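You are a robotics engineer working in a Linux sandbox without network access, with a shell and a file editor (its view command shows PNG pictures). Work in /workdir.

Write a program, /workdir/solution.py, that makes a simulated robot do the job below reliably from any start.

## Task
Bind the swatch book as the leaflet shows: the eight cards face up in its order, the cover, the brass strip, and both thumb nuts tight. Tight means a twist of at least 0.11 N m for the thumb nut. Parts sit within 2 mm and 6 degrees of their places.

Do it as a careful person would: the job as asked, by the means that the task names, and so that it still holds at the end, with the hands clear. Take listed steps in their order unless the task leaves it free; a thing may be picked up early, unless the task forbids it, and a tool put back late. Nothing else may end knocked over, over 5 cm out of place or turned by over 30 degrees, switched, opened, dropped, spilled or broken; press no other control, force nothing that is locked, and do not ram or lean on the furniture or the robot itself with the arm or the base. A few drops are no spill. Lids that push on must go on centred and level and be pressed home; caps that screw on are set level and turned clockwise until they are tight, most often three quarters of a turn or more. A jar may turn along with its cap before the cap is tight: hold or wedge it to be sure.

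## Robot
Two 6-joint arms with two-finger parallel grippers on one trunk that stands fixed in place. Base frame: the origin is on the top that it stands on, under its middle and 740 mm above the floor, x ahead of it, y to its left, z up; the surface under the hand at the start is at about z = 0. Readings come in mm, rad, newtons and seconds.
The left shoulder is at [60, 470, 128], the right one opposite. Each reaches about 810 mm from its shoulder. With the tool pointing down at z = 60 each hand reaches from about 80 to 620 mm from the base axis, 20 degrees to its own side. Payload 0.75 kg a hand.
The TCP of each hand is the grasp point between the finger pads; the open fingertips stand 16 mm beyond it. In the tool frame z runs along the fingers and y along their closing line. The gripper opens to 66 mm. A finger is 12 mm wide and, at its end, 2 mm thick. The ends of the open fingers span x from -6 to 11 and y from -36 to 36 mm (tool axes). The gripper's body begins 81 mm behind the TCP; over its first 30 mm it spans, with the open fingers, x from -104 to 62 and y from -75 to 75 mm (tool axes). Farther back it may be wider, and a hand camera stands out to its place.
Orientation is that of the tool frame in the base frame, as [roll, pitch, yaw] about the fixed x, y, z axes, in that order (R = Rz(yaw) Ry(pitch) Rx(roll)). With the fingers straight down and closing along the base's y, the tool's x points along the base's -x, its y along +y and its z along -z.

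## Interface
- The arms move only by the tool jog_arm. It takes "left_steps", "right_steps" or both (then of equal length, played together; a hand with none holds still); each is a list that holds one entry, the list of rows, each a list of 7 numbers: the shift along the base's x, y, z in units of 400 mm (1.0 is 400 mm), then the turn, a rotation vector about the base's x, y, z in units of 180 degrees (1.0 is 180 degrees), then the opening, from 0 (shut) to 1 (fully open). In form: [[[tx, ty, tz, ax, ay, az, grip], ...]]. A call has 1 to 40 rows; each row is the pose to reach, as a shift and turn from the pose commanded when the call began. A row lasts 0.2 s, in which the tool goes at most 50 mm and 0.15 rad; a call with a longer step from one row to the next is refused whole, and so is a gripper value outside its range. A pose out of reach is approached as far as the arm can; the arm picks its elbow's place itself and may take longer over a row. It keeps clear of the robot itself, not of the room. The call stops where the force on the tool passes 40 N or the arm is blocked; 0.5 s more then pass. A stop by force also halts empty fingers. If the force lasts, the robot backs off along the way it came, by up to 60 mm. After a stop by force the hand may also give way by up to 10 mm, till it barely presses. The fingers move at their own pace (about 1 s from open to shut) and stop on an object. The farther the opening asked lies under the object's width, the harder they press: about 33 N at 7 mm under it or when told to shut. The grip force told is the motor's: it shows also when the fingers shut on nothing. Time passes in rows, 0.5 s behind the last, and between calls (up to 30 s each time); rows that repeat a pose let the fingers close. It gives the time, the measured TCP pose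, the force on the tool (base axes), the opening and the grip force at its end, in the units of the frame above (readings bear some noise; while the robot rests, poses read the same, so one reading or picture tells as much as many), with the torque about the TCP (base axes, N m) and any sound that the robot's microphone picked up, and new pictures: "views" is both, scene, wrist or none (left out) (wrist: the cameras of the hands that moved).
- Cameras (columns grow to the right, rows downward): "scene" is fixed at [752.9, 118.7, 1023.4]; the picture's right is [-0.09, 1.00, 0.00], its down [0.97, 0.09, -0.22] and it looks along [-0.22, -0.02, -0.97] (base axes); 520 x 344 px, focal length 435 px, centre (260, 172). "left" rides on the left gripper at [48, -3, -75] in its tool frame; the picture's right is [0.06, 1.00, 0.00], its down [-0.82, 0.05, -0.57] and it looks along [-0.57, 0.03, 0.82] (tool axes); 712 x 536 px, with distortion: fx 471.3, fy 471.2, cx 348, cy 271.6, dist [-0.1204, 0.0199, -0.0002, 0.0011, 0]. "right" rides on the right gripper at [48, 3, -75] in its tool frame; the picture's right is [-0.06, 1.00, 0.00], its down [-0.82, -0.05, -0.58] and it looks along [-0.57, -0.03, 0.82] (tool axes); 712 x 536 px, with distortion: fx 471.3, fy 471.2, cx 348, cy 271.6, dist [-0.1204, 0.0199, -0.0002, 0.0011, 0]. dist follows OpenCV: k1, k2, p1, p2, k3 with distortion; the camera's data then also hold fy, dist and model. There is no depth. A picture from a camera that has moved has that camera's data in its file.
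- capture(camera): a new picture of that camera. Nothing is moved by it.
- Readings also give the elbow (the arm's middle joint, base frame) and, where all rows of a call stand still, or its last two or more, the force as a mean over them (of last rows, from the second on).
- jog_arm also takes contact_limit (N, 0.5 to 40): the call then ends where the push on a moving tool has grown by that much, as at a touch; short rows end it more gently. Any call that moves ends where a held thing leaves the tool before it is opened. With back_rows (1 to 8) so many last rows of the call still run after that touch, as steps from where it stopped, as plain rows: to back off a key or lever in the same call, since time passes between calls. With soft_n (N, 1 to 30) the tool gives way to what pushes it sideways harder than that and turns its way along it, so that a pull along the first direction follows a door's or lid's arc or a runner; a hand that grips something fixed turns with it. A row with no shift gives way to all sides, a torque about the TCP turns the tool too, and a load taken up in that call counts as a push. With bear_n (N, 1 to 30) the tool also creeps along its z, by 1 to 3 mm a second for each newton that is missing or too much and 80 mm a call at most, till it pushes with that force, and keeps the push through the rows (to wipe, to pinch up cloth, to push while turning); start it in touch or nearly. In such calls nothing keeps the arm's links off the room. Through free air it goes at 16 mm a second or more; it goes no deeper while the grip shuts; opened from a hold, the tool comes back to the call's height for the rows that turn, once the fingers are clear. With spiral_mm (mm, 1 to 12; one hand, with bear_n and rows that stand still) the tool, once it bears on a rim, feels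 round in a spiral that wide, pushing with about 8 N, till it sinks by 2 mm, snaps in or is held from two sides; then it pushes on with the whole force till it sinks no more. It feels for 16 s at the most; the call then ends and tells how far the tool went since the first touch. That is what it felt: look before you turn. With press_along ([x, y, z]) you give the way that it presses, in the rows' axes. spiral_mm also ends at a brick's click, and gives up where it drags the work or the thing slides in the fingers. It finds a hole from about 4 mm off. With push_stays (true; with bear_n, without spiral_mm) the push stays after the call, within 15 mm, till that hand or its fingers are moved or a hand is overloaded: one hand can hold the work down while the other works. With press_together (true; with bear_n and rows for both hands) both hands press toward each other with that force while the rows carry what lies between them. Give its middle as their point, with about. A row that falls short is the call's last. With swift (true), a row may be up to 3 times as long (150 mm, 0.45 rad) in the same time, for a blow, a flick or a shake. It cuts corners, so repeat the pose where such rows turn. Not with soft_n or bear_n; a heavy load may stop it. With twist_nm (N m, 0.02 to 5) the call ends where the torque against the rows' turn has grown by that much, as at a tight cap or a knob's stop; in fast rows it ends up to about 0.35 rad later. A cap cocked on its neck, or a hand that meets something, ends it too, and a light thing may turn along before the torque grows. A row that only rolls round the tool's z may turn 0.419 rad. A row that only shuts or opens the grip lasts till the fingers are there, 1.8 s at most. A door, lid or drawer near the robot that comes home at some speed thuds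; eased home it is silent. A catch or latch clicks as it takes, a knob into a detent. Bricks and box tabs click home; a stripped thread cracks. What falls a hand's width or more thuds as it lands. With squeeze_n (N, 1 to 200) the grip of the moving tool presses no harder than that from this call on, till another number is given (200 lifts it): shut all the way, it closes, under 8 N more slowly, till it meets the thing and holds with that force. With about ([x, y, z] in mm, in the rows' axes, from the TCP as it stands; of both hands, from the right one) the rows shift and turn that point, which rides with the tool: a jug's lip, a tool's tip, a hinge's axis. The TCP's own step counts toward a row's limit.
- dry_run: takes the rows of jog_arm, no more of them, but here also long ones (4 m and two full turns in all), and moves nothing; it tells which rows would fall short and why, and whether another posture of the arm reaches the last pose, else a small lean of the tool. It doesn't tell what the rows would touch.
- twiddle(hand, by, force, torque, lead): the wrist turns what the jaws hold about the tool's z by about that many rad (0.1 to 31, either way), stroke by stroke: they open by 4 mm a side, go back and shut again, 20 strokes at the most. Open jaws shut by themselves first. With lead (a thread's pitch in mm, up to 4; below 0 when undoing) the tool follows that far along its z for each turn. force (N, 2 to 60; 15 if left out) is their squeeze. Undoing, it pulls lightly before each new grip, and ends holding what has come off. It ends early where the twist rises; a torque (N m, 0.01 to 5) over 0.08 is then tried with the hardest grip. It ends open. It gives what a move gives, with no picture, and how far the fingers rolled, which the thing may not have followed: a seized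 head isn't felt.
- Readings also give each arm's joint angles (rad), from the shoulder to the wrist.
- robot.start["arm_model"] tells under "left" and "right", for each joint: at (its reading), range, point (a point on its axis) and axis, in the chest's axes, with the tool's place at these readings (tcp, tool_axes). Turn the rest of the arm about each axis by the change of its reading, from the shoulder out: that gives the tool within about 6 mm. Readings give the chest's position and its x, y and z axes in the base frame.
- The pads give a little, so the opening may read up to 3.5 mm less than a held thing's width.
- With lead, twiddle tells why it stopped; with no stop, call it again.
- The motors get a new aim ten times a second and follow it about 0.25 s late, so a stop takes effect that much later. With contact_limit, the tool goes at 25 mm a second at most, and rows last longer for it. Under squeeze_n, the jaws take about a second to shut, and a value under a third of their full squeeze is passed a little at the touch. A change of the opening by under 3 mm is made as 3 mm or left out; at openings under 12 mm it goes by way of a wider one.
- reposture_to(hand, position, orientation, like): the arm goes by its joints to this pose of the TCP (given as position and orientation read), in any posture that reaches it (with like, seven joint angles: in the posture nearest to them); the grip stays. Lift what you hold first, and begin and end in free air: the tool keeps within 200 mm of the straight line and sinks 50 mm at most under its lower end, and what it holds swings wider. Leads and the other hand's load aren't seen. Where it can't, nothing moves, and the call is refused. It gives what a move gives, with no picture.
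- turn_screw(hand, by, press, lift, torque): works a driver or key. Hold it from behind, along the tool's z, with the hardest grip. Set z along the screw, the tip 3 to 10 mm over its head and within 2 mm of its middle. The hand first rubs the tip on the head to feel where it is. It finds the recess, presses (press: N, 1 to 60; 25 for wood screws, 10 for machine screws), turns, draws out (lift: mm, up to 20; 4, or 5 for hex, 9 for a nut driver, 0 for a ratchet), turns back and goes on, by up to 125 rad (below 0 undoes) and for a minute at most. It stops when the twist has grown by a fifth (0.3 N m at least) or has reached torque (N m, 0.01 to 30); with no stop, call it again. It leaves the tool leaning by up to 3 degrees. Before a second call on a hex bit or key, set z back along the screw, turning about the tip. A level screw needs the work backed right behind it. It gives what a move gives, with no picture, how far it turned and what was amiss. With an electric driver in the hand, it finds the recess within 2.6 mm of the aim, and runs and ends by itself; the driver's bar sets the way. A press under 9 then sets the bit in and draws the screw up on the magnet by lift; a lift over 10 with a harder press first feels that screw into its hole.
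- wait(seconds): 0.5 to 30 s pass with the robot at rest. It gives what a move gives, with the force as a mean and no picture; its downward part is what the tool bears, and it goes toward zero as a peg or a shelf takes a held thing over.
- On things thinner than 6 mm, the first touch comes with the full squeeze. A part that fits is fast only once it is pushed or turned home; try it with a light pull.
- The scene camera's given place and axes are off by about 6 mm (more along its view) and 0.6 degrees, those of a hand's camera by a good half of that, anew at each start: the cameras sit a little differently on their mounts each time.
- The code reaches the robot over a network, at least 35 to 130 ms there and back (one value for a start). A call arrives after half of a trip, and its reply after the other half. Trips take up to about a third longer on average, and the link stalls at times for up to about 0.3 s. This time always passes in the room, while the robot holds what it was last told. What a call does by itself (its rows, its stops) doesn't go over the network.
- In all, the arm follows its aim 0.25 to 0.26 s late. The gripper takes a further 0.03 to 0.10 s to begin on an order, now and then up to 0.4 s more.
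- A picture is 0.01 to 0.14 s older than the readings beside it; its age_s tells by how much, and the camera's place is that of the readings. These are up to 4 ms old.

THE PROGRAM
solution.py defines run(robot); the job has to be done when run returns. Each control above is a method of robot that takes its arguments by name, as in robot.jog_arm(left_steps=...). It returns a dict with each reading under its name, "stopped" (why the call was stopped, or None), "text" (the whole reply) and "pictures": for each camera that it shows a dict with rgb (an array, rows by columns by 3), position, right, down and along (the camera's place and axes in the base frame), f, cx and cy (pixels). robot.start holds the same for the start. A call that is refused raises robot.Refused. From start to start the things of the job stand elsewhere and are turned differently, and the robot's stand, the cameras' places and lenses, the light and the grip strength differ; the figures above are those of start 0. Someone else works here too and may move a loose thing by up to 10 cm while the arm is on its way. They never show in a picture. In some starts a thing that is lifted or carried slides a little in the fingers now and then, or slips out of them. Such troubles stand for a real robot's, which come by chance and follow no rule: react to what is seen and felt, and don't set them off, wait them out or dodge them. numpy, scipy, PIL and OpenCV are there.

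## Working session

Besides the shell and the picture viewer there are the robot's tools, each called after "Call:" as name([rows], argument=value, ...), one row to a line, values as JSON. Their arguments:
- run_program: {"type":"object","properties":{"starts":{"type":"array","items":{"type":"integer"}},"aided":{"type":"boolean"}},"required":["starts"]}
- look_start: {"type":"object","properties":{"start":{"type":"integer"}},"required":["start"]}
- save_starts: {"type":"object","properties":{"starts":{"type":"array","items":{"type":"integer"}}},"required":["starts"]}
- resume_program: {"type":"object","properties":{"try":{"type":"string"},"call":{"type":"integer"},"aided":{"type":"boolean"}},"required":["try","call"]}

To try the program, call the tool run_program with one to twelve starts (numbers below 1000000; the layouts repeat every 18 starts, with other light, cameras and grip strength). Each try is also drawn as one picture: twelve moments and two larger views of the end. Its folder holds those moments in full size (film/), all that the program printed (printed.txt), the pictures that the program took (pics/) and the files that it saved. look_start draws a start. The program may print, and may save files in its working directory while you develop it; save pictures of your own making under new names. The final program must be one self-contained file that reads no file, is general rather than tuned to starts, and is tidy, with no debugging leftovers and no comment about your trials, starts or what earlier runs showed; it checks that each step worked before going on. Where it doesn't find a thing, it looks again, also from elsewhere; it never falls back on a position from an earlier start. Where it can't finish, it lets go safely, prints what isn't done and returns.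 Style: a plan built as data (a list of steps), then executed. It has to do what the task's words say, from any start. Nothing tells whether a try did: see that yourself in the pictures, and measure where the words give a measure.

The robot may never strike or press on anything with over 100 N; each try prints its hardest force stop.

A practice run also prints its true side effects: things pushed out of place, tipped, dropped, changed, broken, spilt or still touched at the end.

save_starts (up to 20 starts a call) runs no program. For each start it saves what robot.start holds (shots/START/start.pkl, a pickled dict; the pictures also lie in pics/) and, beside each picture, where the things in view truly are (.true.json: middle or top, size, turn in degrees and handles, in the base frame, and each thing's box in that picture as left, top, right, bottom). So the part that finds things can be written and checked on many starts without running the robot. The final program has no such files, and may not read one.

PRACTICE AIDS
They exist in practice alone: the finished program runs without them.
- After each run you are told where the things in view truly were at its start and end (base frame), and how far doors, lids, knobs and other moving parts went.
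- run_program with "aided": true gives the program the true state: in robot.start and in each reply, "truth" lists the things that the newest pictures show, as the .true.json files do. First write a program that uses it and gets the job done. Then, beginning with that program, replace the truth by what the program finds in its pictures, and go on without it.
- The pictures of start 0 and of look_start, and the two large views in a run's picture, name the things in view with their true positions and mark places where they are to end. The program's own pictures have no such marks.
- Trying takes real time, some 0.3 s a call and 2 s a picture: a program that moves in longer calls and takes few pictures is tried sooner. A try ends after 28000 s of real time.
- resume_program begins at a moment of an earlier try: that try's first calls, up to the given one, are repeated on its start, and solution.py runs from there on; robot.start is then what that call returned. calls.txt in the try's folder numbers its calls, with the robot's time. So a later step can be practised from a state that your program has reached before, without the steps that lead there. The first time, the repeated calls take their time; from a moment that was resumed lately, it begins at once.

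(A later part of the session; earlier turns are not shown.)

Call:
run_program(starts=[1,12,14,21,23,24], aided=true)

```text
start 1: the program ran to its end; ended at 2432 s after 1335 calls; force stops 0; side effects: none; picture: runs/032_start1/film.png
truly, at the start (base frame, mm): black swatch card middle [380.0, -88.0, 18.0], turned 0.0 degrees; purple swatch card middle [540.0, 375.0, 18.0], turned -180.0 degrees; blue swatch card middle [380.0, -175.0, 18.0], turned -180.0 degrees; green swatch card middle [540.0, 288.0, 18.0], turned 0.0 degrees; yellow swatch card middle [540.0, -175.0, 18.0], turned -180.0 degrees; orange swatch card middle [380.0, 375.0, 18.0], turned -180.0 degrees; red swatch card middle [380.0, 288.0, 18.0], turned 0.0 degrees; pink swatch card middle [540.0, -88.0, 18.0], turned -180.0 degrees; swatch book cover middle [495.0, 100.0, 19.0], turned 90.0 degrees; brass strip middle [568.0, 100.0, 19.0], turned 90.0 degrees; thumb nut middle [454.0, -229.0, 8.0], turned 0.0 degrees; thumb nut middle [594.0, -5.0, 16.0], turned -105.0 degrees; swatch book leaflet middle [175.0, 57.0, 133.0], turned 87.0 degrees; swatch book back middle [385.0, 100.0, 32.0], turned 90.0 degrees; swatch work board middle [460.0, 100.0, 9.0], turned 90.0 degrees
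truly, at the end (base frame, mm): black swatch card middle [386.0, 99.0, 18.0], turned 90.0 degrees; purple swatch card middle [385.0, 100.0, 21.0], turned 90.0 degrees; blue swatch card middle [386.0, 100.0, 23.0], turned 90.0 degrees; green swatch card middle [386.0, 101.0, 25.0], turned 90.0 degrees; yellow swatch card middle [385.0, 100.0, 28.0], turned 90.0 degrees; orange swatch card middle [385.0, 99.0, 30.0], turned 90.0 degrees; pink swatch card middle [386.0, 99.0, 35.0], turned 91.0 degrees; swatch book cover middle [385.0, 99.0, 38.0], turned 90.0 degrees; brass strip middle [368.0, 100.0, 42.0], turned -90.0 degrees; thumb nut middle [367.0, 140.0, 56.0], turned -36.0 degrees; thumb nut middle [367.0, 60.0, 56.0], turned -47.0 degrees; swatch book back middle [385.0, 100.0, 32.0], turned 90.0 degrees; swatch work board middle [460.0, 100.0, 9.0], turned 90.0 degrees
Trouble with 'put the black on the posts': synthetic drop
Trouble with 'put the purple on the posts': synthetic drop
Trouble with 'put the purple on the posts': the left arm was stopped: stopped in row 9 (left hand): the held thing left the tool; the commanded pose is now the measured one
Trouble with 'put the blue on the posts': synthetic drop
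Trouble with 'put the green on the posts': synthetic drop
Trouble with 'put the orange on the posts': synthetic drop
Trouble with 'put the red on the posts': synthetic drop
Trouble with 'put the strip on the posts': synthetic drop
Trouble with 'set thumb nut 1 on its post': synthetic drop
Trouble with 'set thumb nut 1 on its post': the first thumb nut is not where it was seen
Trouble with 'set thumb nut 1 on its post': the first thumb nut is not where it was seen
Trouble with 'set thumb nut 2 on its post': synthetic drop
The swatch book is bound.
real 2139.673014640808 cpu 148.824105047

start 12: the program ran to its end; ended at 2388 s after 1240 calls; force stops 3, the hardest at 43 N; side effects: swatch nut on the floor; picture: runs/032_start12/film.png
truly, at the start (base frame, mm): black swatch card middle [380.0, -88.0, 18.0], turned 0.0 degrees; purple swatch card middle [540.0, 375.0, 18.0], turned 180.0 degrees; blue swatch card middle [380.0, -175.0, 18.0], turned 180.0 degrees; green swatch card middle [540.0, 288.0, 18.0], turned 0.0 degrees; yellow swatch card middle [540.0, -175.0, 18.0], turned 180.0 degrees; orange swatch card middle [380.0, 375.0, 18.0], turned 180.0 degrees; red swatch card middle [380.0, 288.0, 18.0], turned 0.0 degrees; pink swatch card middle [540.0, -88.0, 18.0], turned 180.0 degrees; swatch book cover middle [495.0, 100.0, 19.0], turned 90.0 degrees; brass strip middle [568.0, 100.0, 19.0], turned 90.0 degrees; thumb nut middle [626.0, -33.0, 9.0], turned -103.0 degrees; thumb nut middle [344.0, 234.0, 16.0], turned 37.0 degrees; swatch book leaflet middle [177.0, 116.0, 133.0], turned 93.0 degrees; swatch book back middle [385.0, 100.0, 32.0], turned 90.0 degrees; swatch work board middle [460.0, 100.0, 9.0], turned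 90.0 degrees
truly, at the end (base frame, mm): black swatch card middle [435.0, 68.0, 18.0], turned 92.0 degrees; purple swatch card middle [436.0, 69.0, 21.0], turned 93.0 degrees; blue swatch card middle [435.0, 69.0, 23.0], turned 93.0 degrees; green swatch card middle [436.0, 68.0, 25.0], turned 92.0 degrees; yellow swatch card middle [436.0, 68.0, 28.0], turned 93.0 degrees; red swatch card middle [437.0, 69.0, 33.0], turned 93.0 degrees; pink swatch card middle [437.0, 69.0, 35.0], turned 93.0 degrees; swatch book cover middle [490.0, 58.0, 15.0], turned 93.0 degrees; brass strip middle [615.0, 78.0, 19.0], turned 92.0 degrees; thumb nut middle [387.0, 202.0, 16.0], turned 39.0 degrees; swatch book leaflet middle [177.0, 116.0, 133.0], turned 93.0 degrees
Trouble with 'put the black on the posts': synthetic drop
Trouble with 'put the blue on the posts': synthetic drop
Trouble with 'put the yellow on the posts': synthetic drop
Trouble with 'put the red on the posts': synthetic drop
Trouble with 'put the pink on the posts': synthetic drop
Trouble with 'put the cover on the posts': synthetic drop
Trouble with 'put the cover on the posts': the cover does not come within reach
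Trouble with 'put the cover on the posts': the left arm was stopped: stopped in row 1 (left hand): the force on the tool passed its limit at 43 N (the readings are from after the stop); the commanded pose is now the measured one
Trouble with 'put the cover on the posts': the fingers did not close on the cover
Trouble with 'put the cover on the posts': the left arm was stopped: stopped in row 1 (left hand): the force on the tool passed its limit at 40 N (the readings are from after the stop); the commanded pose is now the measured one
Trouble with 'put the cover on the posts': the left arm was stopped: stopped in row 1 (left hand): the force on the tool passed its limit at 40 N (the readings are from after the stop); the commanded pose is now the measured one
Trouble with 'put the cover on the posts': the fingers did not close on the cover
Trouble with 'put the cover on the posts': the fingers did not close on the cover
Not done: put the cover on the posts; put the strip on the posts; set thumb nut 1 on its post; set thumb nut 2 on its post
real 3109.3787672519684 cpu 138.862601761

start 14: the program ran to its end; ended at 2655 s after 1382 calls; force stops 0; side effects: none; picture: runs/032_start14/film.png
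truly, at the start (base frame, mm): black swatch card middle [380.0, -88.0, 18.0], turned 0.0 degrees; purple swatch card middle [540.0, 375.0, 18.0], turned 180.0 degrees; blue swatch card middle [380.0, -175.0, 18.0], turned 180.0 degrees; green swatch card middle [540.0, 288.0, 18.0], turned 0.0 degrees; yellow swatch card middle [540.0, -175.0, 18.0], turned 180.0 degrees; orange swatch card middle [380.0, 375.0, 18.0], turned 180.0 degrees; red swatch card middle [380.0, 288.0, 18.0], turned 0.0 degrees; pink swatch card middle [540.0, -88.0, 18.0], turned 180.0 degrees; swatch book cover middle [495.0, 100.0, 19.0], turned 90.0 degrees; brass strip middle [568.0, 100.0, 19.0], turned 90.0 degrees; thumb nut middle [557.0, 209.0, 16.0], turned 167.0 degrees; thumb nut middle [320.0, -4.0, 16.0], turned -176.0 degrees; swatch book back middle [385.0, 100.0, 32.0], turned 90.0 degrees; swatch book leaflet middle [180.0, 152.0, 133.0], turned 92.0 degrees; swatch work board middle [460.0, 100.0, 9.0], turned 90.0 degrees
truly, at the end (base frame, mm): purple swatch card middle [387.0, 100.0, 21.0], turned 90.0 degrees; blue swatch card middle [385.0, 100.0, 23.0], turned 90.0 degrees; green swatch card middle [386.0, 100.0, 25.0], turned 90.0 degrees; yellow swatch card middle [387.0, 100.0, 28.0], turned 90.0 degrees; orange swatch card middle [386.0, 100.0, 30.0], turned 90.0 degrees; red swatch card middle [386.0, 100.0, 33.0], turned 91.0 degrees; swatch book cover middle [387.0, 101.0, 38.0], turned 90.0 degrees; brass strip middle [369.0, 99.0, 42.0], turned 90.0 degrees; thumb nut middle [368.0, 60.0, 56.0], turned 102.0 degrees; thumb nut middle [461.0, 159.0, 16.0], turned 18.0 degrees; swatch book leaflet middle [181.0, 139.0, 133.0], turned 93.0 degrees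; swatch book back middle [386.0, 100.0, 32.0], turned 90.0 degrees; swatch work board middle [460.0, 100.0, 9.0], turned 90.0 degrees
Trouble with 'put the black on the posts': synthetic drop
Trouble with 'put the purple on the posts': synthetic drop
Trouble with 'put the yellow on the posts': synthetic drop
Trouble with 'put the orange on the posts': synthetic drop
Trouble with 'put the red on the posts': synthetic drop
Trouble with 'put the pink on the posts': synthetic drop
Trouble with 'put the cover on the posts': synthetic drop
Trouble with 'put the cover on the posts': the cover does not come within reach
Trouble with 'put the cover on the posts': the cover does not come within reach
Trouble with 'put the strip on the posts': synthetic drop
Trouble with 'set thumb nut 1 on its post': synthetic drop
Trouble with 'set thumb nut 2 on its post': synthetic drop
Trouble with 'set thumb nut 2 on its post': the second thumb nut is not in the fingers as it should be
Trouble with 'set thumb nut 2 on its post': the second thumb nut is not where it was seen
Trouble with 'set thumb nut 2 on its post': the second thumb nut is not where it was seen
Trouble with 'set thumb nut 2 on its post': the second thumb nut is not where it was seen
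Trouble with 'set thumb nut 2 on its post': the second thumb nut is not where it was seen
Trouble with 'set thumb nut 2 on its post': the second thumb nut is not where it was seen
Trouble with 'set thumb nut 2 on its post': the second thumb nut is not where it was seen
Not done: set thumb nut 2 on its post
real 2508.518167734146 cpu 281.684819579

start 21: the program ran to its end; ended at 1984 s after 1187 calls; force stops 1, the hardest at 49 N; side effects: none; picture: runs/032_start21/film.png
truly, at the start (base frame, mm): black swatch card middle [380.0, -138.0, 18.0], turned 0.0 degrees; purple swatch card middle [540.0, 325.0, 18.0], turned 180.0 degrees; blue swatch card middle [380.0, -225.0, 18.0], turned 180.0 degrees; green swatch card middle [540.0, 238.0, 18.0], turned 0.0 degrees; yellow swatch card middle [540.0, -225.0, 18.0], turned 180.0 degrees; orange swatch card middle [380.0, 325.0, 18.0], turned 180.0 degrees; red swatch card middle [380.0, 238.0, 18.0], turned 0.0 degrees; pink swatch card middle [540.0, -138.0, 18.0], turned 180.0 degrees; swatch book cover middle [495.0, 50.0, 19.0], turned 90.0 degrees; brass strip middle [568.0, 50.0, 19.0], turned 90.0 degrees; thumb nut middle [469.0, -79.0, 16.0], turned 73.0 degrees; thumb nut middle [475.0, 173.0, 16.0], turned 144.0 degrees; swatch book leaflet middle [180.0, 9.0, 133.0], turned 87.0 degrees; swatch book back middle [385.0, 50.0, 32.0], turned 90.0 degrees; swatch work board middle [460.0, 50.0, 9.0], turned 90.0 degrees
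truly, at the end (base frame, mm): black swatch card middle [364.0, 49.0, 23.0], turned 90.0 degrees; purple swatch card middle [364.0, 48.0, 26.0], turned 90.0 degrees; blue swatch card middle [365.0, 48.0, 28.0], turned 90.0 degrees; green swatch card middle [365.0, 48.0, 30.0], turned 90.0 degrees; yellow swatch card middle [366.0, 48.0, 33.0], turned 90.0 degrees; orange swatch card middle [381.0, 45.0, 33.0], turned 93.0 degrees; red swatch card middle [388.0, 46.0, 34.0], turned 89.0 degrees; pink swatch card middle [421.0, 48.0, 21.0], turned 90.0 degrees; swatch book cover middle [436.0, 46.0, 15.0], turned 90.0 degrees; brass strip middle [568.0, 50.0, 19.0], turned 90.0 degrees; thumb nut middle [469.0, -79.0, 16.0], turned 73.0 degrees; thumb nut middle [475.0, 173.0, 16.0], turned 144.0 degrees
Trouble with 'put the black on the posts': synthetic drop
Trouble with 'put the green on the posts': synthetic drop
Trouble with 'put the yellow on the posts': synthetic drop
Trouble with 'put the pink on the posts': synthetic drop
Trouble with 'put the cover on the posts': synthetic drop
Trouble with 'put the cover on the posts': the cover does not go onto the posts
Trouble with 'put the cover on the posts': the cover does not go onto the posts
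Trouble with 'put the cover on the posts': the left arm was stopped: stopped in row 1 (left hand): the force on the tool passed its limit at 49 N (the readings are from after the stop); the commanded pose is now the measured one
Trouble with 'put the cover on the posts': it does not pass its check
Trouble with 'put the cover on the posts': the left arm was stopped: stopped in row 2 (left hand): the held thing left the tool; the commanded pose is now the measured one
Trouble with 'put the cover on the posts': the right arm cannot reach that far
Trouble with 'put the cover on the posts': the right arm cannot reach that far
Not done: put the cover on the posts; put the strip on the posts; set thumb nut 1 on its post; set thumb nut 2 on its post
real 3409.0139310359955 cpu 76.725731673

start 23: the program ran to its end; ended at 4179 s after 1881 calls; force stops 1, the hardest at 43 N; side effects: none; picture: runs/032_start23/film.png
truly, at the start (base frame, mm): black swatch card middle [380.0, -138.0, 18.0], turned 0.0 degrees; purple swatch card middle [540.0, 325.0, 18.0], turned 180.0 degrees; blue swatch card middle [380.0, -225.0, 18.0], turned 180.0 degrees; green swatch card middle [540.0, 238.0, 18.0], turned 0.0 degrees; yellow swatch card middle [540.0, -225.0, 18.0], turned 180.0 degrees; orange swatch card middle [380.0, 325.0, 18.0], turned 180.0 degrees; red swatch card middle [380.0, 238.0, 18.0], turned 0.0 degrees; pink swatch card middle [540.0, -138.0, 18.0], turned 180.0 degrees; swatch book cover middle [495.0, 50.0, 19.0], turned 90.0 degrees; brass strip middle [568.0, 50.0, 19.0], turned 90.0 degrees; thumb nut middle [350.0, 159.0, 16.0], turned -111.0 degrees; thumb nut middle [505.0, -73.0, 16.0], turned -165.0 degrees; swatch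 book leaflet middle [174.0, 22.0, 133.0], turned 88.0 degrees; swatch book back middle [385.0, 50.0, 32.0], turned 90.0 degrees; swatch work board middle [460.0, 50.0, 9.0], turned 90.0 degrees
truly, at the end (base frame, mm): swatch book cover middle [387.0, 48.0, 38.0], turned 90.0 degrees; brass strip middle [368.0, 48.0, 42.0], turned 90.0 degrees; thumb nut middle [387.0, 45.0, 47.0], turned 74.0 degrees; thumb nut middle [505.0, -74.0, 16.0], turned -165.0 degrees
Trouble with 'put the purple on the posts': synthetic drop
Trouble with 'put the red on the posts': synthetic drop
Trouble with 'put the cover on the posts': synthetic drop
Trouble with 'put the cover on the posts': the left arm was stopped: stopped in row 4 (left hand): the force on the tool passed its limit at 43 N (the readings are from after the stop); the commanded pose is now the measured one
Trouble with 'put the cover on the posts': the fingers did not close on the cover
Trouble with 'put the cover on the posts': the fingers did not close on the cover
Trouble with 'put the cover on the posts': the fingers did not close on the cover
Trouble with 'put the cover on the posts': the cover does not come within reach
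Trouble with 'put the cover on the posts': the cover does not come within reach
Trouble with 'put the strip on the posts': synthetic drop
Trouble with 'set thumb nut 1 on its post': synthetic drop
Trouble with 'set thumb nut 1 on its post': the right arm cannot reach that far
Trouble with 'set thumb nut 1 on its post': the right arm cannot reach that far
Trouble with 'set thumb nut 1 on its post': the fingers did not close on the first thumb nut
Trouble with 'set thumb nut 1 on its post': the right arm cannot reach that far
Trouble with 'set thumb nut 1 on its post': the fingers did not close on the first thumb nut
Trouble with 'set thumb nut 1 on its post': the right arm cannot reach that far
Trouble with 'set thumb nut 1 on its post': the right arm cannot reach that far
Not done: set thumb nut 1 on its post; set thumb nut 2 on its post
real 4533.590972185135 cpu 653.121350135

start 24: the program ran to its end; ended at 2090 s after 1157 calls; force stops 0; side effects: none; picture: runs/032_start24/film.png
truly, at the start (base frame, mm): black swatch card middle [380.0, -88.0, 18.0], turned 0.0 degrees; purple swatch card middle [540.0, 375.0, 18.0], turned 180.0 degrees; blue swatch card middle [380.0, -175.0, 18.0], turned 180.0 degrees; green swatch card middle [540.0, 288.0, 18.0], turned 0.0 degrees; yellow swatch card middle [540.0, -175.0, 18.0], turned 180.0 degrees; orange swatch card middle [380.0, 375.0, 18.0], turned 180.0 degrees; red swatch card middle [380.0, 288.0, 18.0], turned 0.0 degrees; pink swatch card middle [540.0, -88.0, 18.0], turned 180.0 degrees; swatch book cover middle [495.0, 100.0, 19.0], turned 90.0 degrees; brass strip middle [568.0, 100.0, 19.0], turned 90.0 degrees; thumb nut middle [613.0, 73.0, 16.0], turned 38.0 degrees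; thumb nut middle [329.0, 164.0, 16.0], turned -171.0 degrees; swatch book back middle [385.0, 100.0, 32.0], turned 90.0 degrees; swatch book leaflet middle [172.0, 125.0, 133.0], turned 92.0 degrees; swatch work board middle [460.0, 100.0, 9.0], turned 90.0 degrees
truly, at the end (base frame, mm): black swatch card middle [385.0, 101.0, 18.0], turned 90.0 degrees; purple swatch card middle [385.0, 100.0, 21.0], turned 90.0 degrees; green swatch card middle [384.0, 101.0, 25.0], turned 90.0 degrees; yellow swatch card middle [384.0, 101.0, 28.0], turned 90.0 degrees; orange swatch card middle [385.0, 101.0, 30.0], turned 90.0 degrees; red swatch card middle [385.0, 101.0, 33.0], turned 90.0 degrees; pink swatch card middle [384.0, 101.0, 35.0], turned 90.0 degrees; swatch book cover middle [384.0, 101.0, 38.0], turned 90.0 degrees; brass strip middle [366.0, 101.0, 42.0], turned 89.0 degrees; thumb nut middle [366.0, 141.0, 56.0], turned 93.0 degrees; thumb nut middle [366.0, 61.0, 56.0], turned -105.0 degrees; swatch book back middle [384.0, 101.0, 32.0], turned 90.0 degrees; swatch book leaflet middle [172.0, 125.0, 133.0], turned 92.0 degrees; swatch work board middle [460.0, 100.0, 9.0], turned 90.0 degrees
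Trouble with 'put the blue on the posts': synthetic drop
Trouble with 'put the red on the posts': synthetic drop
Trouble with 'set thumb nut 1 on its post': synthetic drop
Trouble with 'set thumb nut 1 on its post': the first thumb nut is not where it was seen
Trouble with 'set thumb nut 1 on its post': the first thumb nut is not in the fingers as it should be
Trouble with 'set thumb nut 1 on its post': the first thumb nut is not where it was seen
Trouble with 'set thumb nut 1 on its post': the first thumb nut is not where it was seen
Trouble with 'set thumb nut 1 on its post': the first thumb nut is not where it was seen
Trouble with 'set thumb nut 1 on its post': the first thumb nut is not where it was seen
solution.py:1894: UserWarning: Gimbal lock detected. Setting third angle to zero since it is not possible to uniquely determine all angles.
  if after: after(r,*a,**k)
Trouble with 'set thumb nut 2 on its post': synthetic drop
The swatch book is bound.
real 1890.8281979560852 cpu 140.509057488
```

```bash
cd /workdir/runs; ls -d 03*; nproc; grep -n -E "DROPPED|Trouble|CHECKPOINT|==|LOCATE|wiped|STOP|TEXT" 032_start12/log.txt | sed -n '/cover/,$p' | cut -c1-220 | head -120
```

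```text
030_start20
030_start22
030_start23
030_start24
030_start25
030_start27
031_start1
031_start12
032_start1
032_start12
032_start14
032_start21
032_start23
032_start24
2
26:CHECKPOINT 45 99s before recover
29:== black S left c6.0 lean-0 off-12 from [ -74.28 -134.92   16.2    -9.86    0.     22.  ] 
32:  LOCATE black True [ -74.79 -135.39   15.86   -5.86    1.7    21.8 ] top 6 [([-83.0, -122.0, 15.0], 22.0, 6)]
33:== black R right c13.1 lean-0 off-12 from [ -74.79 -135.39   15.86   -5.86    1.7    21.8 ] via [ -80.  -188.    19.4    0.     0.   180. ]
36:  LOCATE black True [ -74.25 -135.27   16.15   -5.4     1.95   21.75] top 6 [([-83.0, -122.0, 15.0], 22.0, 6)]
40:  LOCATE black True [ -74.12 -135.2    16.15   -5.1     2.01   21.77] top 5 [([-83.0, -122.0, 15.0], 22.0, 6)]
51:== black S right c5.6 lean25 off-14 from [ -79.38 -188.88   19.46   -0.15    0.31 -179.65] 
78:CHECKPOINT 146 282s put the purple on the posts t268
79:== purple S left c0.1 lean-0 off-0 from [ 80.  275.   19.4   0.    0.  180. ] 
106:CHECKPOINT 192 355s put the blue on the posts t344
107:== blue S right c3.2 lean25 off-26 from [ -80.  -275.    19.4    0.     0.   180. ] 
117:DROPPED blue swing [ -84.21 -251.63   68.47    2.77    3.13  172.25]
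118:Trouble with 'put the blue on the posts': synthetic drop
119:CHECKPOINT 217 401s before recover
122:== blue S right c3.3 lean25 off-26 from [ -85.  -278.    19.4    0.     0.   180. ] 
149:CHECKPOINT 264 486s put the green on the posts t458
150:== green S left c0.5 lean-0 off0 from [ 80.  188.   19.4   0.    0.    0. ] 
181:CHECKPOINT 323 575s put the yellow on the posts t539
182:== yellow R right c7.5 lean-5 off0 from [  82.  -275.    19.4   -0.     0.   180. ] via [ -80.  -275.    19.4    0.     0.   180. ]
192:DROPPED yellow swing [  36.5  -266.03   51.4    -0.04    0.29 -179.98]
193:Trouble with 'put the yellow on the posts': synthetic drop
194:CHECKPOINT 351 630s before recover
197:== yellow R right c7.3 lean-0 off-0 from [  57.  -270.    19.4    0.     0.   180. ] via [ -80.  -275.    19.4    0.     0.   180. ]
213:== yellow S right c3.2 lean25 off-26 from [ -80.34 -275.19   19.52    0.07   -0.04  179.93] 
244:CHECKPOINT 442 779s put the orange on the posts t710
245:== orange S left c0.1 lean-0 off-0 from [-80.  275.   19.4   0.    0.  180. ] 
272:CHECKPOINT 490 856s put the red on the posts t776
273:== red S left c0.5 lean-0 off0 from [-80.  188.   19.4   0.    0.    0. ] 
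285:DROPPED red come_down [-69.21   5.01  80.16   0.12  -0.06  90.74]
286:Trouble with 'put the red on the posts': synthetic drop
287:CHECKPOINT 515 900s before recover
295:CHECKPOINT 529 934s put the pink on the posts t833
296:== pink R right c8.9 lean15 off13 from [  80.  -188.    19.4    0.     0.   180. ] via [ -80.  -275.    19.4    0.     0.     0. ]
306:DROPPED pink swing [  39.9  -227.83   58.82   -3.99   -9.74  133.44]
307:Trouble with 'put the pink on the posts': synthetic drop
308:CHECKPOINT 557 988s before recover
311:== pink R right c8.1 lean-5 off0 from [  54.84 -215.42   18.4    -4.43   -4.17  152.32] via [ -80.  -275.    19.4    0.     0.   180. ]
314:  LOCATE pink True [  54.39 -214.23   18.4    -6.3    -3.7   151.35] top 7 [([44.0, -202.0, 18.0], 151.0, 8)]
318:  LOCATE pink True [  54.56 -214.22   18.43   -6.42   -3.67  151.34] top 7 [([44.0, -202.0, 18.0], 151.0, 8)]
329:== pink S right c3.3 lean25 off-26 from [ -81.24 -275.71   19.2     0.23   -0.04  179.6 ] 
360:CHECKPOINT 654 1151s put the cover on the posts t1015
361:== cover S left c0.5 lean-5 off0 from [35.  0. 21.  0.  0. 90.] 
371:DROPPED cover swing [-47.97  -5.22  79.02   0.13   0.31  89.94]
372:Trouble with 'put the cover on the posts': synthetic drop
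373:CHECKPOINT 683 1210s before recover
376:== cover D left c3.3 lean30 off-0 from [-29.97 -10.22  29.78  33.77  -0.    92.  ] via [ 6.86 12.18 21.   -0.    0.   91.81]
379:  LOCATE cover True [-32.43 -10.28  28.83  39.25   0.14  90.49] top 39 [([-42.0, 3.0, 27.0], 90.0, 39)]
380:== cover D left c3.7 lean30 off-0 from [-32.43 -10.28  28.83  39.25   0.14  90.49] via [  9.96 -10.51  21.     0.     0.    90.85]
383:  LOCATE cover True [-32.45 -10.19  28.79  39.74   0.1   90.43] top 40 [([-42.0, 3.0, 27.0], 90.0, 39)]
387:[710 1272s] wiped [42.42 -0.32 -0.  ] [  6.82 -14.38  26.49 179.19  10.23  -0.09]
390:  LOCATE cover False [  9.96 -10.51  21.     0.     0.    90.85] top 0 [([-42.0, 3.0, 27.0], 90.0, 38)]
391:== cover S left c0.3 lean-5 off0 from [  9.96 -10.51  21.     0.     0.    90.85] 
394:  LOCATE cover False [  9.96 -10.51  21.     0.     0.    90.85] top 0 [([-42.0, 3.0, 27.0], 90.0, 38)]
396:== cover D left c3.3 lean30 off-0 from [-29.97 -10.22  29.78  33.77  -0.    92.  ] via [ 6.86 12.18 21.   -0.    0.   91.81]
399:  LOCATE cover True [-32.4  -10.36  28.74  38.96   0.16  90.41] top 39 [([-42.0, 3.0, 27.0], 90.0, 38)]
400:== cover D left c3.6 lean30 off-0 from [-32.4  -10.36  28.74  38.96   0.16  90.41] via [  9.99 -10.59  21.     0.     0.    90.78]
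403:  LOCATE cover True [-32.43 -10.29  28.79  39.56  -0.03  90.32] top 40 [([-42.0, 3.0, 27.0], 90.0, 38)]
407:[742 1344s] wiped [42.42 -0.3  -0.  ] [  4.43 -16.66  26.62 179.65   9.7   -0.34]
410:  LOCATE cover False [  9.99 -10.59  21.     0.     0.    90.78] top 0 [([-42.0, 3.0, 27.0], 90.0, 38)]
411:== cover S left c0.3 lean-5 off0 from [  9.99 -10.59  21.     0.     0.    90.78] 
414:  LOCATE cover False [  9.99 -10.59  21.     0.     0.    90.78] top 0 [([-42.0, 3.0, 27.0], 90.0, 38)]
416:== cover D left c3.3 lean30 off-0 from [-29.97 -10.22  29.78  33.77  -0.    92.  ] via [ 6.86 12.19 21.   -0.    0.   91.81]
419:  LOCATE cover True [-32.64 -10.21  28.64  38.65   0.2   90.38] top 39 [([-42.0, 3.0, 27.0], 90.0, 38)]
420:== cover D left c3.6 lean30 off-0 from [-32.64 -10.21  28.64  38.65   0.2   90.38] via [ 10.09 -10.22  21.     0.     0.    90.38]
423:  LOCATE cover True [-32.49 -10.18  28.83  39.1    0.1   90.36] top 39 [([-42.0, 3.0, 27.0], 90.0, 38)]
427:[777 1418s] wiped [42.58 -0.05 -0.  ] [  2.18 -16.77  26.49 179.93  10.12  -0.45]
430:  LOCATE cover False [ 10.09 -10.22  21.     0.     0.    90.38] top 0 [([-41.0, 3.0, 27.0], 90.0, 37)]
431:== cover S left c0.3 lean-5 off0 from [ 10.09 -10.22  21.     0.     0.    90.38] 
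434:  LOCATE cover False [ 10.09 -10.22  21.     0.     0.    90.38] top 0 [([-41.0, 3.0, 27.0], 90.0, 37)]
436:== cover D left c4.1 lean30 off-0 from [-28.56 -10.17  28.44  31.51  -0.    92.  ] via [-19.25 -55.8   19.84   0.    -2.29  89.86]
439:  LOCATE cover True [-31.71 -10.4   28.4   37.26   0.11  90.38] top 37 [([-41.0, 3.0, 27.0], 90.0, 37)]
440:== cover D left c3.5 lean30 off-0 from [-31.71 -10.4   28.4   37.26   0.11  90.38] via [ 11.64 -10.6   21.     0.     0.    90.73]
443:  LOCATE cover True [-31.6  -10.2   28.28  37.64   0.1   90.34] top 38 [([-41.0, 3.0, 27.0], 90.0, 37)]
447:[809 1489s] wiped [43.24 -0.4  -0.  ] [  8.69 -15.37  26.33 179.58   8.39   0.09]
450:  LOCATE cover False [ 11.64 -10.6   21.     0.     0.    90.73] top 0 [([-39.0, 3.0, 26.0], 90.0, 36)]
451:== cover S left c0.3 lean-5 off0 from [ 11.64 -10.6   21.     0.     0.    90.73] 
454:  LOCATE cover False [ 11.64 -10.6   21.     0.     0.    90.73] top 0 [([-39.0, 3.0, 26.0], 90.0, 36)]
456:== cover D left c4.1 lean30 off-0 from [-28.56 -10.18  28.44  31.51  -0.    92.  ] via [-19.25 -55.8   19.84   0.    -2.29  89.86]
459:  LOCATE cover True [-30.34 -10.43  27.88  36.17   0.1   90.27] top 36 [([-39.0, 3.0, 26.0], 90.0, 36)]
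460:== cover D left c3.5 lean30 off-0 from [-30.34 -10.43  27.88  36.17   0.1   90.27] via [ 12.56 -10.44  21.     0.     0.    90.27]
463:  LOCATE cover True [-30.37 -10.22  27.83  36.58   0.01  90.29] top 37 [([-39.0, 3.0, 26.0], 90.0, 36)]
467:[842 1562s] wiped [42.93 -0.22 -0.  ] [   4.23  -15.99   26.13 -179.75    7.21   -0.26]
470:  LOCATE cover False [ 12.56 -10.44  21.     0.     0.    90.27] top 0 [([-39.0, 3.0, 26.0], 90.0, 35)]
471:== cover S left c0.3 lean-5 off0 from [ 12.56 -10.44  21.     0.     0.    90.27] 
474:  LOCATE cover False [ 12.56 -10.44  21.     0.     0.    90.27] top 0 [([-39.0, 3.0, 26.0], 90.0, 35)]
476:== cover D left c3.3 lean30 off-0 from [-28.61 -10.21  29.63  30.63   1.31  88.78] via [ 7.91 12.35 21.   -0.    0.   88.78]
479:  LOCATE cover True [-30.21 -10.3   27.77  35.7    0.05  90.17] top 36 [([-39.0, 3.0, 26.0], 90.0, 35)]
480:== cover D left c3.5 lean30 off-0 from [-30.21 -10.3   27.77  35.7    0.05  90.17] via [ 12.58 -10.31  21.     0.     0.    90.17]
483:  LOCATE cover True [-30.   -10.19  27.78  36.26   0.01  90.18] top 36 [([-39.0, 3.0, 26.0], 90.0, 35)]
487:[874 1633s] wiped [42.58 -0.12 -0.  ] [  9.25 -14.45  25.96 179.56   6.89  -0.16]
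490:  LOCATE cover False [ 12.58 -10.31  21.     0.     0.    90.17] top 0 [([-37.0, 2.0, 25.0], 90.0, 33)]
491:== cover S left c0.3 lean-5 off0 from [ 12.58 -10.31  21.     0.     0.    90.17] 
494:  LOCATE cover False [ 12.58 -10.31  21.     0.     0.    90.17] top 0 [([-37.0, 2.0, 25.0], 90.0, 33)]
496:== cover D left c3.4 lean30 off-0 from [-25.59 -10.32  28.44  31.51   0.    88.  ] via [11.04 12.06 21.   -0.    0.   88.59]
499:  LOCATE cover True [-27.79 -10.7   27.11  33.89  -0.11  90.06] top 34 [([-37.0, 2.0, 25.0], 90.0, 33)]
503:[904 1701s] wiped [38.83 22.76 -0.  ] [  6.13   6.99  25.69 179.52   4.09  -0.67]
506:  LOCATE cover False [11.04 12.06 21.   -0.    0.   88.59] top 0 [([-36.0, 2.0, 25.0], 90.0, 33)]
507:Trouble with 'put the cover on the posts': the cover does not come within reach
508:CHECKPOINT 909 1707s before recover
510:== cover D left c3.3 lean30 off-0 from [-24.07 -10.27  27.31  29.51   0.    88.  ] via [11.1  12.96 21.   -0.    0.   88.88]
513:  LOCATE cover True [-26.77 -10.43  26.86  33.17   0.05  90.09] top 33 [([-36.0, 2.0, 25.0], 90.0, 33)]
514:== cover D left c3.3 lean30 off-0 from [-26.77 -10.43  26.86  33.17   0.05  90.09] via [ 8.64 12.06 21.   -0.    0.   90.09]
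517:  LOCATE cover True [-26.86 -10.42  26.93  33.45   0.05  90.08] top 33 [([-36.0, 2.0, 25.0], 90.0, 33)]
521:[936 1771s] wiped [35.5  22.49 -0.  ] [   2.56    7.55   25.75 -179.89    3.53   -0.35]
524:  LOCATE cover False [ 8.64 12.06 21.   -0.    0.   90.09] top 0 [([-35.0, 2.0, 25.0], 90.0, 32)]
525:== cover S left c0.2 lean-0 off-0 from [ 8.64 12.06 21.   -0.    0.   90.09] 
528:  LOCATE cover False [ 8.64 12.06 21.   -0.    0.   90.09] top 0 [([-35.0, 2.0, 25.0], 90.0, 32)]
530:== cover D left c3.3 lean30 off-0 from [-24.07 -10.21  27.31  29.51   0.    90.  ] via [ 9.52 12.29 21.   -0.    0.   90.  ]
533:  LOCATE cover True [-25.79 -10.52  26.63  32.49   0.05  90.1 ] top 32 [([-35.0, 2.0, 25.0], 90.0, 32)]
537:[964 1834s] wiped [35.31 22.81 -0.  ] [  5.78   9.68  25.79 179.98   2.88  -0.23]
540:  LOCATE cover False [ 9.52 12.29 21.   -0.    0.   90.  ] top 0 [([-34.0, 3.0, 25.0], 90.0, 31)]
541:== cover S left c0.2 lean-0 off-0 from [ 9.52 12.29 21.   -0.    0.   90.  ] 
544:  LOCATE cover False [ 9.52 12.29 21.   -0.    0.   90.  ] top 0 [([-34.0, 3.0, 25.0], 90.0, 31)]
546:== cover D left c3.3 lean30 off-0 from [-23.38 -10.18  27.31  29.51   0.    90.  ] via [11.18 12.32 21.   -0.    0.   90.  ]
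549:  LOCATE cover True [-24.77 -10.34  26.37  31.77   0.03  90.05] top 32 [([-34.0, 3.0, 25.0], 90.0, 31)]
553:[993 1898s] wiped [35.95 22.66 -0.  ] [  6.46   8.55  25.78 179.34   2.05  -0.34]
556:  LOCATE cover False [11.18 12.32 21.   -0.    0.   90.  ] top 0 [([-33.0, 3.0, 23.0], 90.0, 28)]
557:== cover S left c0.2 lean-0 off-0 from [11.18 12.32 21.   -0.    0.   90.  ] 
560:  LOCATE cover False [11.18 12.32 21.   -0.    0.   90.  ] top 0 [([-33.0, 3.0, 23.0], 90.0, 28)]
562:== cover D left c4.5 lean-15 off-2 from [-21.49 -10.18  26.34  27.72   0.    90.  ] via [ -2.81 -49.5   19.08  -0.    -5.13  90.  ]
```

View /workdir/runs/032_start12/film.png

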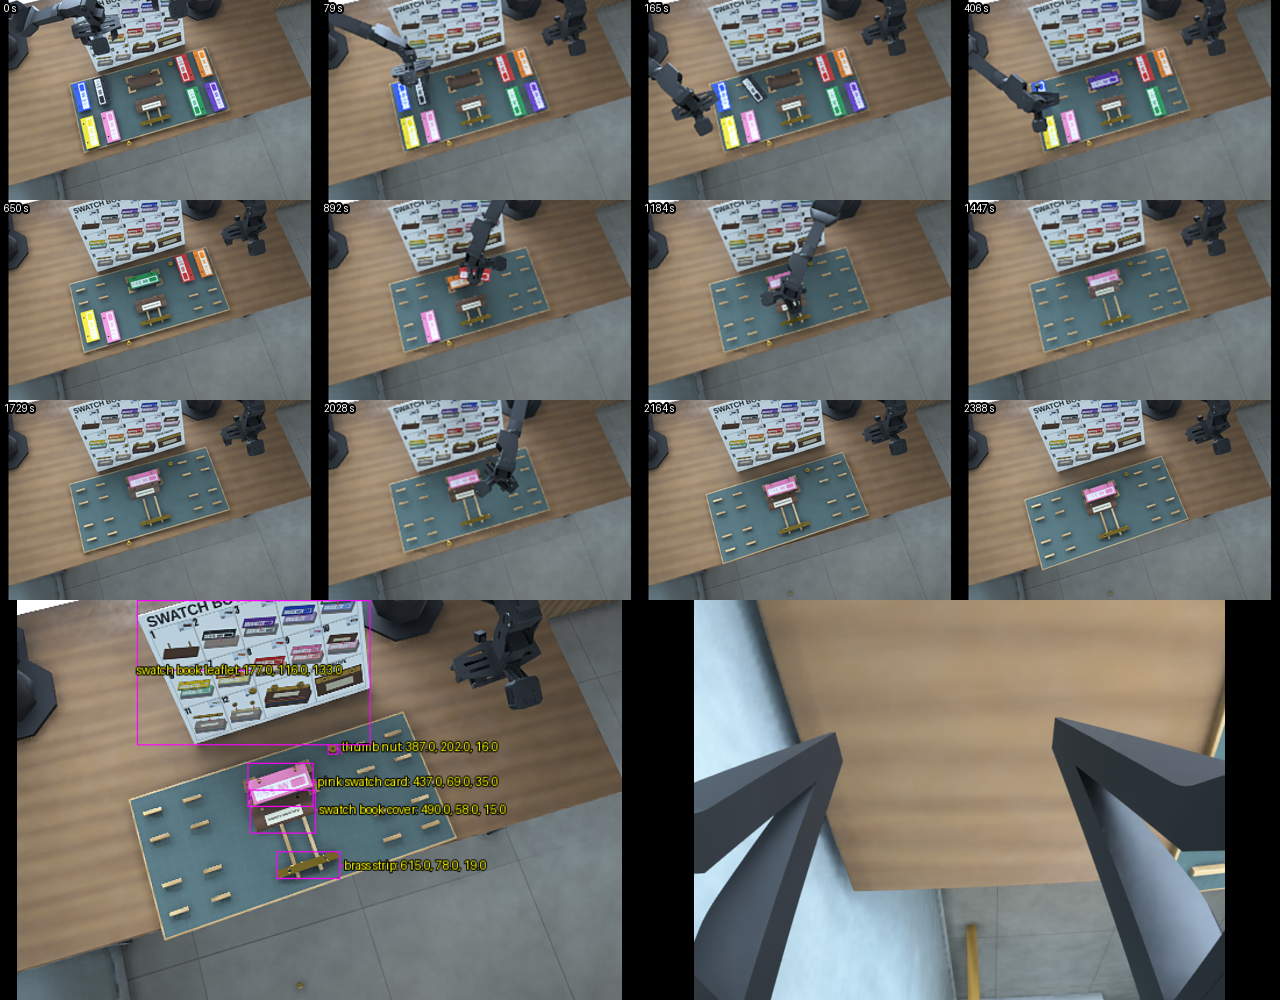

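```bash
cd /workdir/runs; sed -n '562,720p' 032_start12/log.txt | grep -v -E "^  o[0-9]+ register" | cut -c1-200 | head -110
```

```text
== cover D left c4.5 lean-15 off-2 from [-21.49 -10.18  26.34  27.72   0.    90.  ] via [ -2.81 -49.5   19.08  -0.    -5.13  90.  ]
  o149 match cover r50 115 0.95 d [ 0.79  0.11  0.09 -0.31  1.19 -2.21]
  LOCATE cover True [-23.58 -10.49  24.94  28.51   0.05  90.13] top 29 [([-33.0, 3.0, 23.0], 90.0, 28)]
[1015 1946s] grip 0.0 26.6
[1020 1955s] come_down left [ 0.5   0.07 -0.17 -0.08 -0.71 -1.01]
[1023 1959s] sink left [ 0.8   0.56 -0.21  0.04  0.61 -1.25]
[1024 1964s] wiped [ 20.77 -39.02  -0.  ] [   9.12  -49.78   34.01 -165.31   -8.03  150.18]
  o150 match cover r50 19 0.17 d [ -0.07  -0.61   2.58   1.35 -10.74   1.4 ]
  LOCATE cover False [ -2.81 -49.5   19.08  -0.    -5.13  90.  ] top 5 [([-29.0, -0.0, 15.0], 90.0, 9)]
== cover S left c4.0 lean5 off12 from [ -2.81 -49.5   19.08  -0.    -5.13  90.  ] 
  o151 match cover r50 17 0.19 d [-1.24  0.01 -0.36  5.23  4.54 -0.17]
  LOCATE cover True [-20.83 -36.27  16.56   8.96   0.24  90.11] top 9 [([-29.0, -0.0, 15.0], 90.0, 9)]
== cover S left c8.9 lean-5 off0 from [-20.83 -36.27  16.56   8.96   0.24  90.11] 
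  o152 match cover r50 56 0.59 d [ 0.66 -0.1  -0.03 -0.02 -0.04  0.31]
  LOCATE cover True [-20.79 -12.99  16.83   9.05  -0.22  89.99] top 9 [([-29.0, -0.0, 15.0], 90.0, 9)]
== cover S left c6.4 lean-0 off12 from [-20.79 -12.99  16.83   9.05  -0.22  89.99] 
  o153 match cover r50 110 0.99 d [-0.05  0.21  0.03  0.1  -0.   -0.1 ]
  LOCATE cover True [-20.8  -12.88  16.74   9.    -0.02  90.05] top 9 [([-29.0, -0.0, 15.0], 90.0, 9)]
[1049 2011s] come_down left [ 0.56  0.23  0.28  0.15  0.26 -1.7 ]
  o154 match cover r50 110 1.00 d [-0.21 -0.05 -0.06  0.   -0.13 -0.09]
  LOCATE cover True [-20.68 -12.88  16.62   8.79  -0.06  89.98] top 9 [([-29.0, -0.0, 15.0], 90.0, 9)]
[1055 2017s] sink left [  1.77   0.76   0.01  -0.34   0.98 -17.93]
  STOP jog_arm stopped in row 1 (left hand): the force on the tool passed its limit at 43 N (the readings are from after the stop); the commanded pose is now the measured one
Trouble with 'put the cover on the posts': the left arm was stopped: stopped in row 1 (left hand): the force on the tool passed its limit at 43 N (the readings are from after the stop); the commanded 
CHECKPOINT 1056 2019s before recover
survey [('cover', [-20.0, -13.0, 90.0]), ('strip', [110.0, 2.0, 90.0]), ('first ', [-117.0, 135.0, 0.0]), ('second', [170.0, -134.0, 0.0])]
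== cover S left c5.3 lean-0 off-0 from [-20. -13.  21.  -0.   0.  90.] 
  o156 match cover r50 94 0.94 d [ 8.51 -0.25  0.1  -0.27  0.54 -4.01]
  LOCATE cover True [-20.54 -13.27  16.99   8.51  -0.26  90.08] top 9 [([-29.0, -0.0, 15.0], 90.0, 9)]
== cover S left c6.7 lean-0 off12 from [-20.54 -13.27  16.99   8.51  -0.26  90.08] 
  o157 match cover r50 105 0.95 d [ 0.71 -0.06 -0.11  0.23  0.07  0.07]
  LOCATE cover True [-20.6  -13.04  17.07   9.22  -0.3   89.96] top 9 [([-29.0, -0.0, 15.0], 90.0, 9)]
[1083 2070s] come_down left [ 0.23 -0.15  0.04  0.67  0.85 -1.16]
  o158 match cover r50 101 0.92 d [ 0.14 -0.07  0.08 -0.01  0.08  0.1 ]
  LOCATE cover True [-20.67 -13.05  17.18   9.36  -0.38  90.03] top 9 [([-29.0, -0.0, 15.0], 90.0, 9)]
[1089 2077s] sink left [  1.48  -0.01   0.15   0.37   0.86 -16.36]
[1090 2082s] grip 0.0 8.5
Trouble with 'put the cover on the posts': the fingers did not close on the cover
CHECKPOINT 1090 2082s before recover
survey [('cover', [-20.0, -13.0, 90.0]), ('strip', [108.0, -2.0, 90.0]), ('first ', [-117.0, 135.0, 0.0]), ('second', [170.0, -134.0, 0.0])]
== cover S left c5.5 lean-0 off-0 from [-20. -13.  21.  -0.   0.  90.] 
  o160 match cover r50 99 0.98 d [ 8.41 -0.07 -0.   -0.27  0.51 -4.28]
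  LOCATE cover True [-20.51 -13.27  16.72   8.41  -0.07  89.99] top 8 [([-28.0, -0.0, 15.0], 91.0, 9)]
== cover S left c8.4 lean-5 off12 from [-20.51 -13.27  16.72   8.41  -0.07  89.99] 
  o161 match cover r50 106 0.95 d [ 0.84 -0.26 -0.02  0.35 -0.09  0.75]
  LOCATE cover True [-20.31 -12.92  17.45   9.25  -0.31  89.93] top 9 [([-28.0, -0.0, 15.0], 91.0, 9)]
[1117 2135s] come_down left [ 0.1   0.09  0.16 -0.6  -0.78 -1.05]
  o162 match cover r50 102 0.91 d [ 0.15 -0.    0.07 -0.05  0.3  -0.13]
  LOCATE cover True [-20.63 -12.97  17.36   9.4   -0.33  90.  ] top 9 [([-28.0, -0.0, 15.0], 91.0, 9)]
[1123 2141s] sink left [  0.84   0.93  -0.09  -1.2   -0.48 -16.77]
  STOP jog_arm stopped in row 1 (left hand): the force on the tool passed its limit at 40 N (the readings are from after the stop); the commanded pose is now the measured one
  TEXT jog_arm ["left joints allow a turn about the tool's z of: [2.269, -3.84]", 'heard: thud, thud', 'stops so far: 2, the hardest at 43 N', 'stopped in row 1 (left hand): the force on the tool pass
Trouble with 'put the cover on the posts': the left arm was stopped: stopped in row 1 (left hand): the force on the tool passed its limit at 40 N (the readings are from after the stop); the commanded 
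CHECKPOINT 1124 2145s before recover
  TEXT jog_arm ["left joints allow a turn about the tool's z of: [2.269, -3.84]", 'heard: thud', 'stops so far: 2, the hardest at 43 N']
survey [('cover', [-20.0, -13.0, 90.0]), ('strip', [107.0, -0.0, 90.0]), ('first ', [-117.0, 135.0, 0.0]), ('second', [55.0, -179.0, 0.0])]
== cover S left c6.7 lean-0 off12 from [-20. -13.  21.  -0.   0.  90.] 
  o164 match cover r50 110 0.93 d [ 8.64 -0.01  0.06  0.02  0.78 -4.19]
  LOCATE cover True [-20.78 -12.98  16.81   8.64  -0.02  90.06] top 9 [([-28.0, -0.0, 15.0], 92.0, 9)]
== cover S left c10.4 lean5 off24 from [-20.78 -12.98  16.81   8.64  -0.02  90.06] 
  o165 match cover r50 70 0.95 d [ 0.65  0.05 -0.03  0.49 -0.03 -0.03]
  LOCATE cover True [-20.76 -12.49  16.77   9.29   0.03  90.03] top 9 [([-28.0, -0.0, 15.0], 92.0, 9)]
[1152 2205s] come_down left [ 0.78  0.35 -0.13  0.38  0.78 -1.65]
  o166 match cover r50 66 0.88 d [-0.1   0.1   0.15 -0.09 -0.02  0.06]
  LOCATE cover True [-20.73 -12.58  16.83   9.19   0.11  90.2 ] top 9 [([-28.0, -0.0, 15.0], 92.0, 9)]
[1158 2212s] sink left [  2.06   1.04   0.09  -0.72   0.78 -17.42]
  STOP jog_arm stopped in row 1 (left hand): the force on the tool passed its limit at 40 N (the readings are from after the stop); the commanded pose is now the measured one
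Trouble with 'put the cover on the posts': the left arm was stopped: stopped in row 1 (left hand): the force on the tool passed its limit at 40 N (the readings are from after the stop); the commanded 
CHECKPOINT 1159 2214s before recover
survey [('cover', [-20.0, -13.0, 90.0]), ('strip', [107.0, -0.0, 90.0]), ('first ', [-117.0, 135.0, 0.0]), ('second', [-104.0, 263.0, 0.0])]
== cover S left c6.6 lean-0 off12 from [-20. -13.  21.  -0.   0.  90.] 
  o168 match cover r50 110 0.96 d [ 8.68 -0.13 -0.05 -0.7  -0.58 -4.04]
  LOCATE cover True [-19.42 -13.7   16.96   8.68  -0.12  89.94] top 9 [([-26.0, -0.0, 15.0], 92.0, 9)]
== cover S left c11.0 lean10 off13 from [-19.42 -13.7   16.96   8.68  -0.12  89.94] 
  o169 match cover r50 84 0.98 d [ 0.66  0.18  0.05  0.66  0.35 -0.13]
  LOCATE cover True [-19.78 -13.04  16.88   9.35   0.05  90.02] top 9 [([-26.0, -0.0, 15.0], 92.0, 9)]
[1187 2276s] come_down left [ 0.51 -0.27  0.2   0.88  0.99 -1.31]
  o170 match cover r50 75 0.88 d [-0.12  0.13  0.11  0.19  0.53 -0.15]
  LOCATE cover True [-20.33 -12.85  16.82   9.22   0.16  90.14] top 9 [([-26.0, -1.0, 15.0], 92.0, 9)]
[1193 2282s] sink left [  1.93   0.08   0.35  -0.2    1.   -16.93]
[1194 2287s] grip 0.0 13.1
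Trouble with 'put the cover on the posts': the fingers did not close on the cover
CHECKPOINT 1194 2287s before recover
survey [('cover', [-20.0, -13.0, 90.0]), ('strip', [107.0, -0.0, 90.0]), ('first ', [-117.0, 135.0, 0.0]), ('second', [-104.0, 178.0, 0.0])]
== cover D left c3.1 lean15 off-2 from [-20. -13.  21.  -0.   0.  90.] via [13.72  9.5  21.    0.    0.   90.  ]
  o172 match cover r50 113 0.96 d [ 7.96 -0.13  0.01  0.34  0.75 -3.61]
  LOCATE cover True [-20.75 -12.66  17.39   7.96  -0.13  90.  ] top 8 [([-27.0, -0.0, 15.0], 93.0, 9)]
== cover S left c12.8 lean15 off13 from [-20.75 -12.66  17.39   7.96  -0.13  90.  ] 
  o173 match cover r50 86 0.96 d [ 1.42  0.32 -0.04  0.17  0.17 -0.37]
  LOCATE cover True [-20.97 -12.5   17.05   9.38   0.19  90.01] top 9 [([-27.0, -0.0, 15.0], 93.0, 9)]
[1225 2356s] come_down left [ 0.52 -0.26  0.11  0.63  0.81 -1.04]
  o174 match cover r50 85 0.98 d [ 0.58  0.09  0.07 -0.19 -0.13  0.42]
  LOCATE cover True [-20.78 -12.69  17.44   9.96   0.27  90.09] top 10 [([-27.0, -0.0, 15.0], 93.0, 9)]
[1231 2362s] sink left [  2.08   0.58   0.51   0.56   2.49 -16.49]
[1232 2367s] grip 0.0 13.1
Trouble with 'put the cover on the posts': the fingers did not close on the cover
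CHECKPOINT 1232 2367s take the hands clear t3088
Not done: put the cover on the posts; put the strip on the posts; set thumb nut 1 on its post; set thumb nut 2 on its post
real 3109.3787672519684 cpu 138.862601761
```

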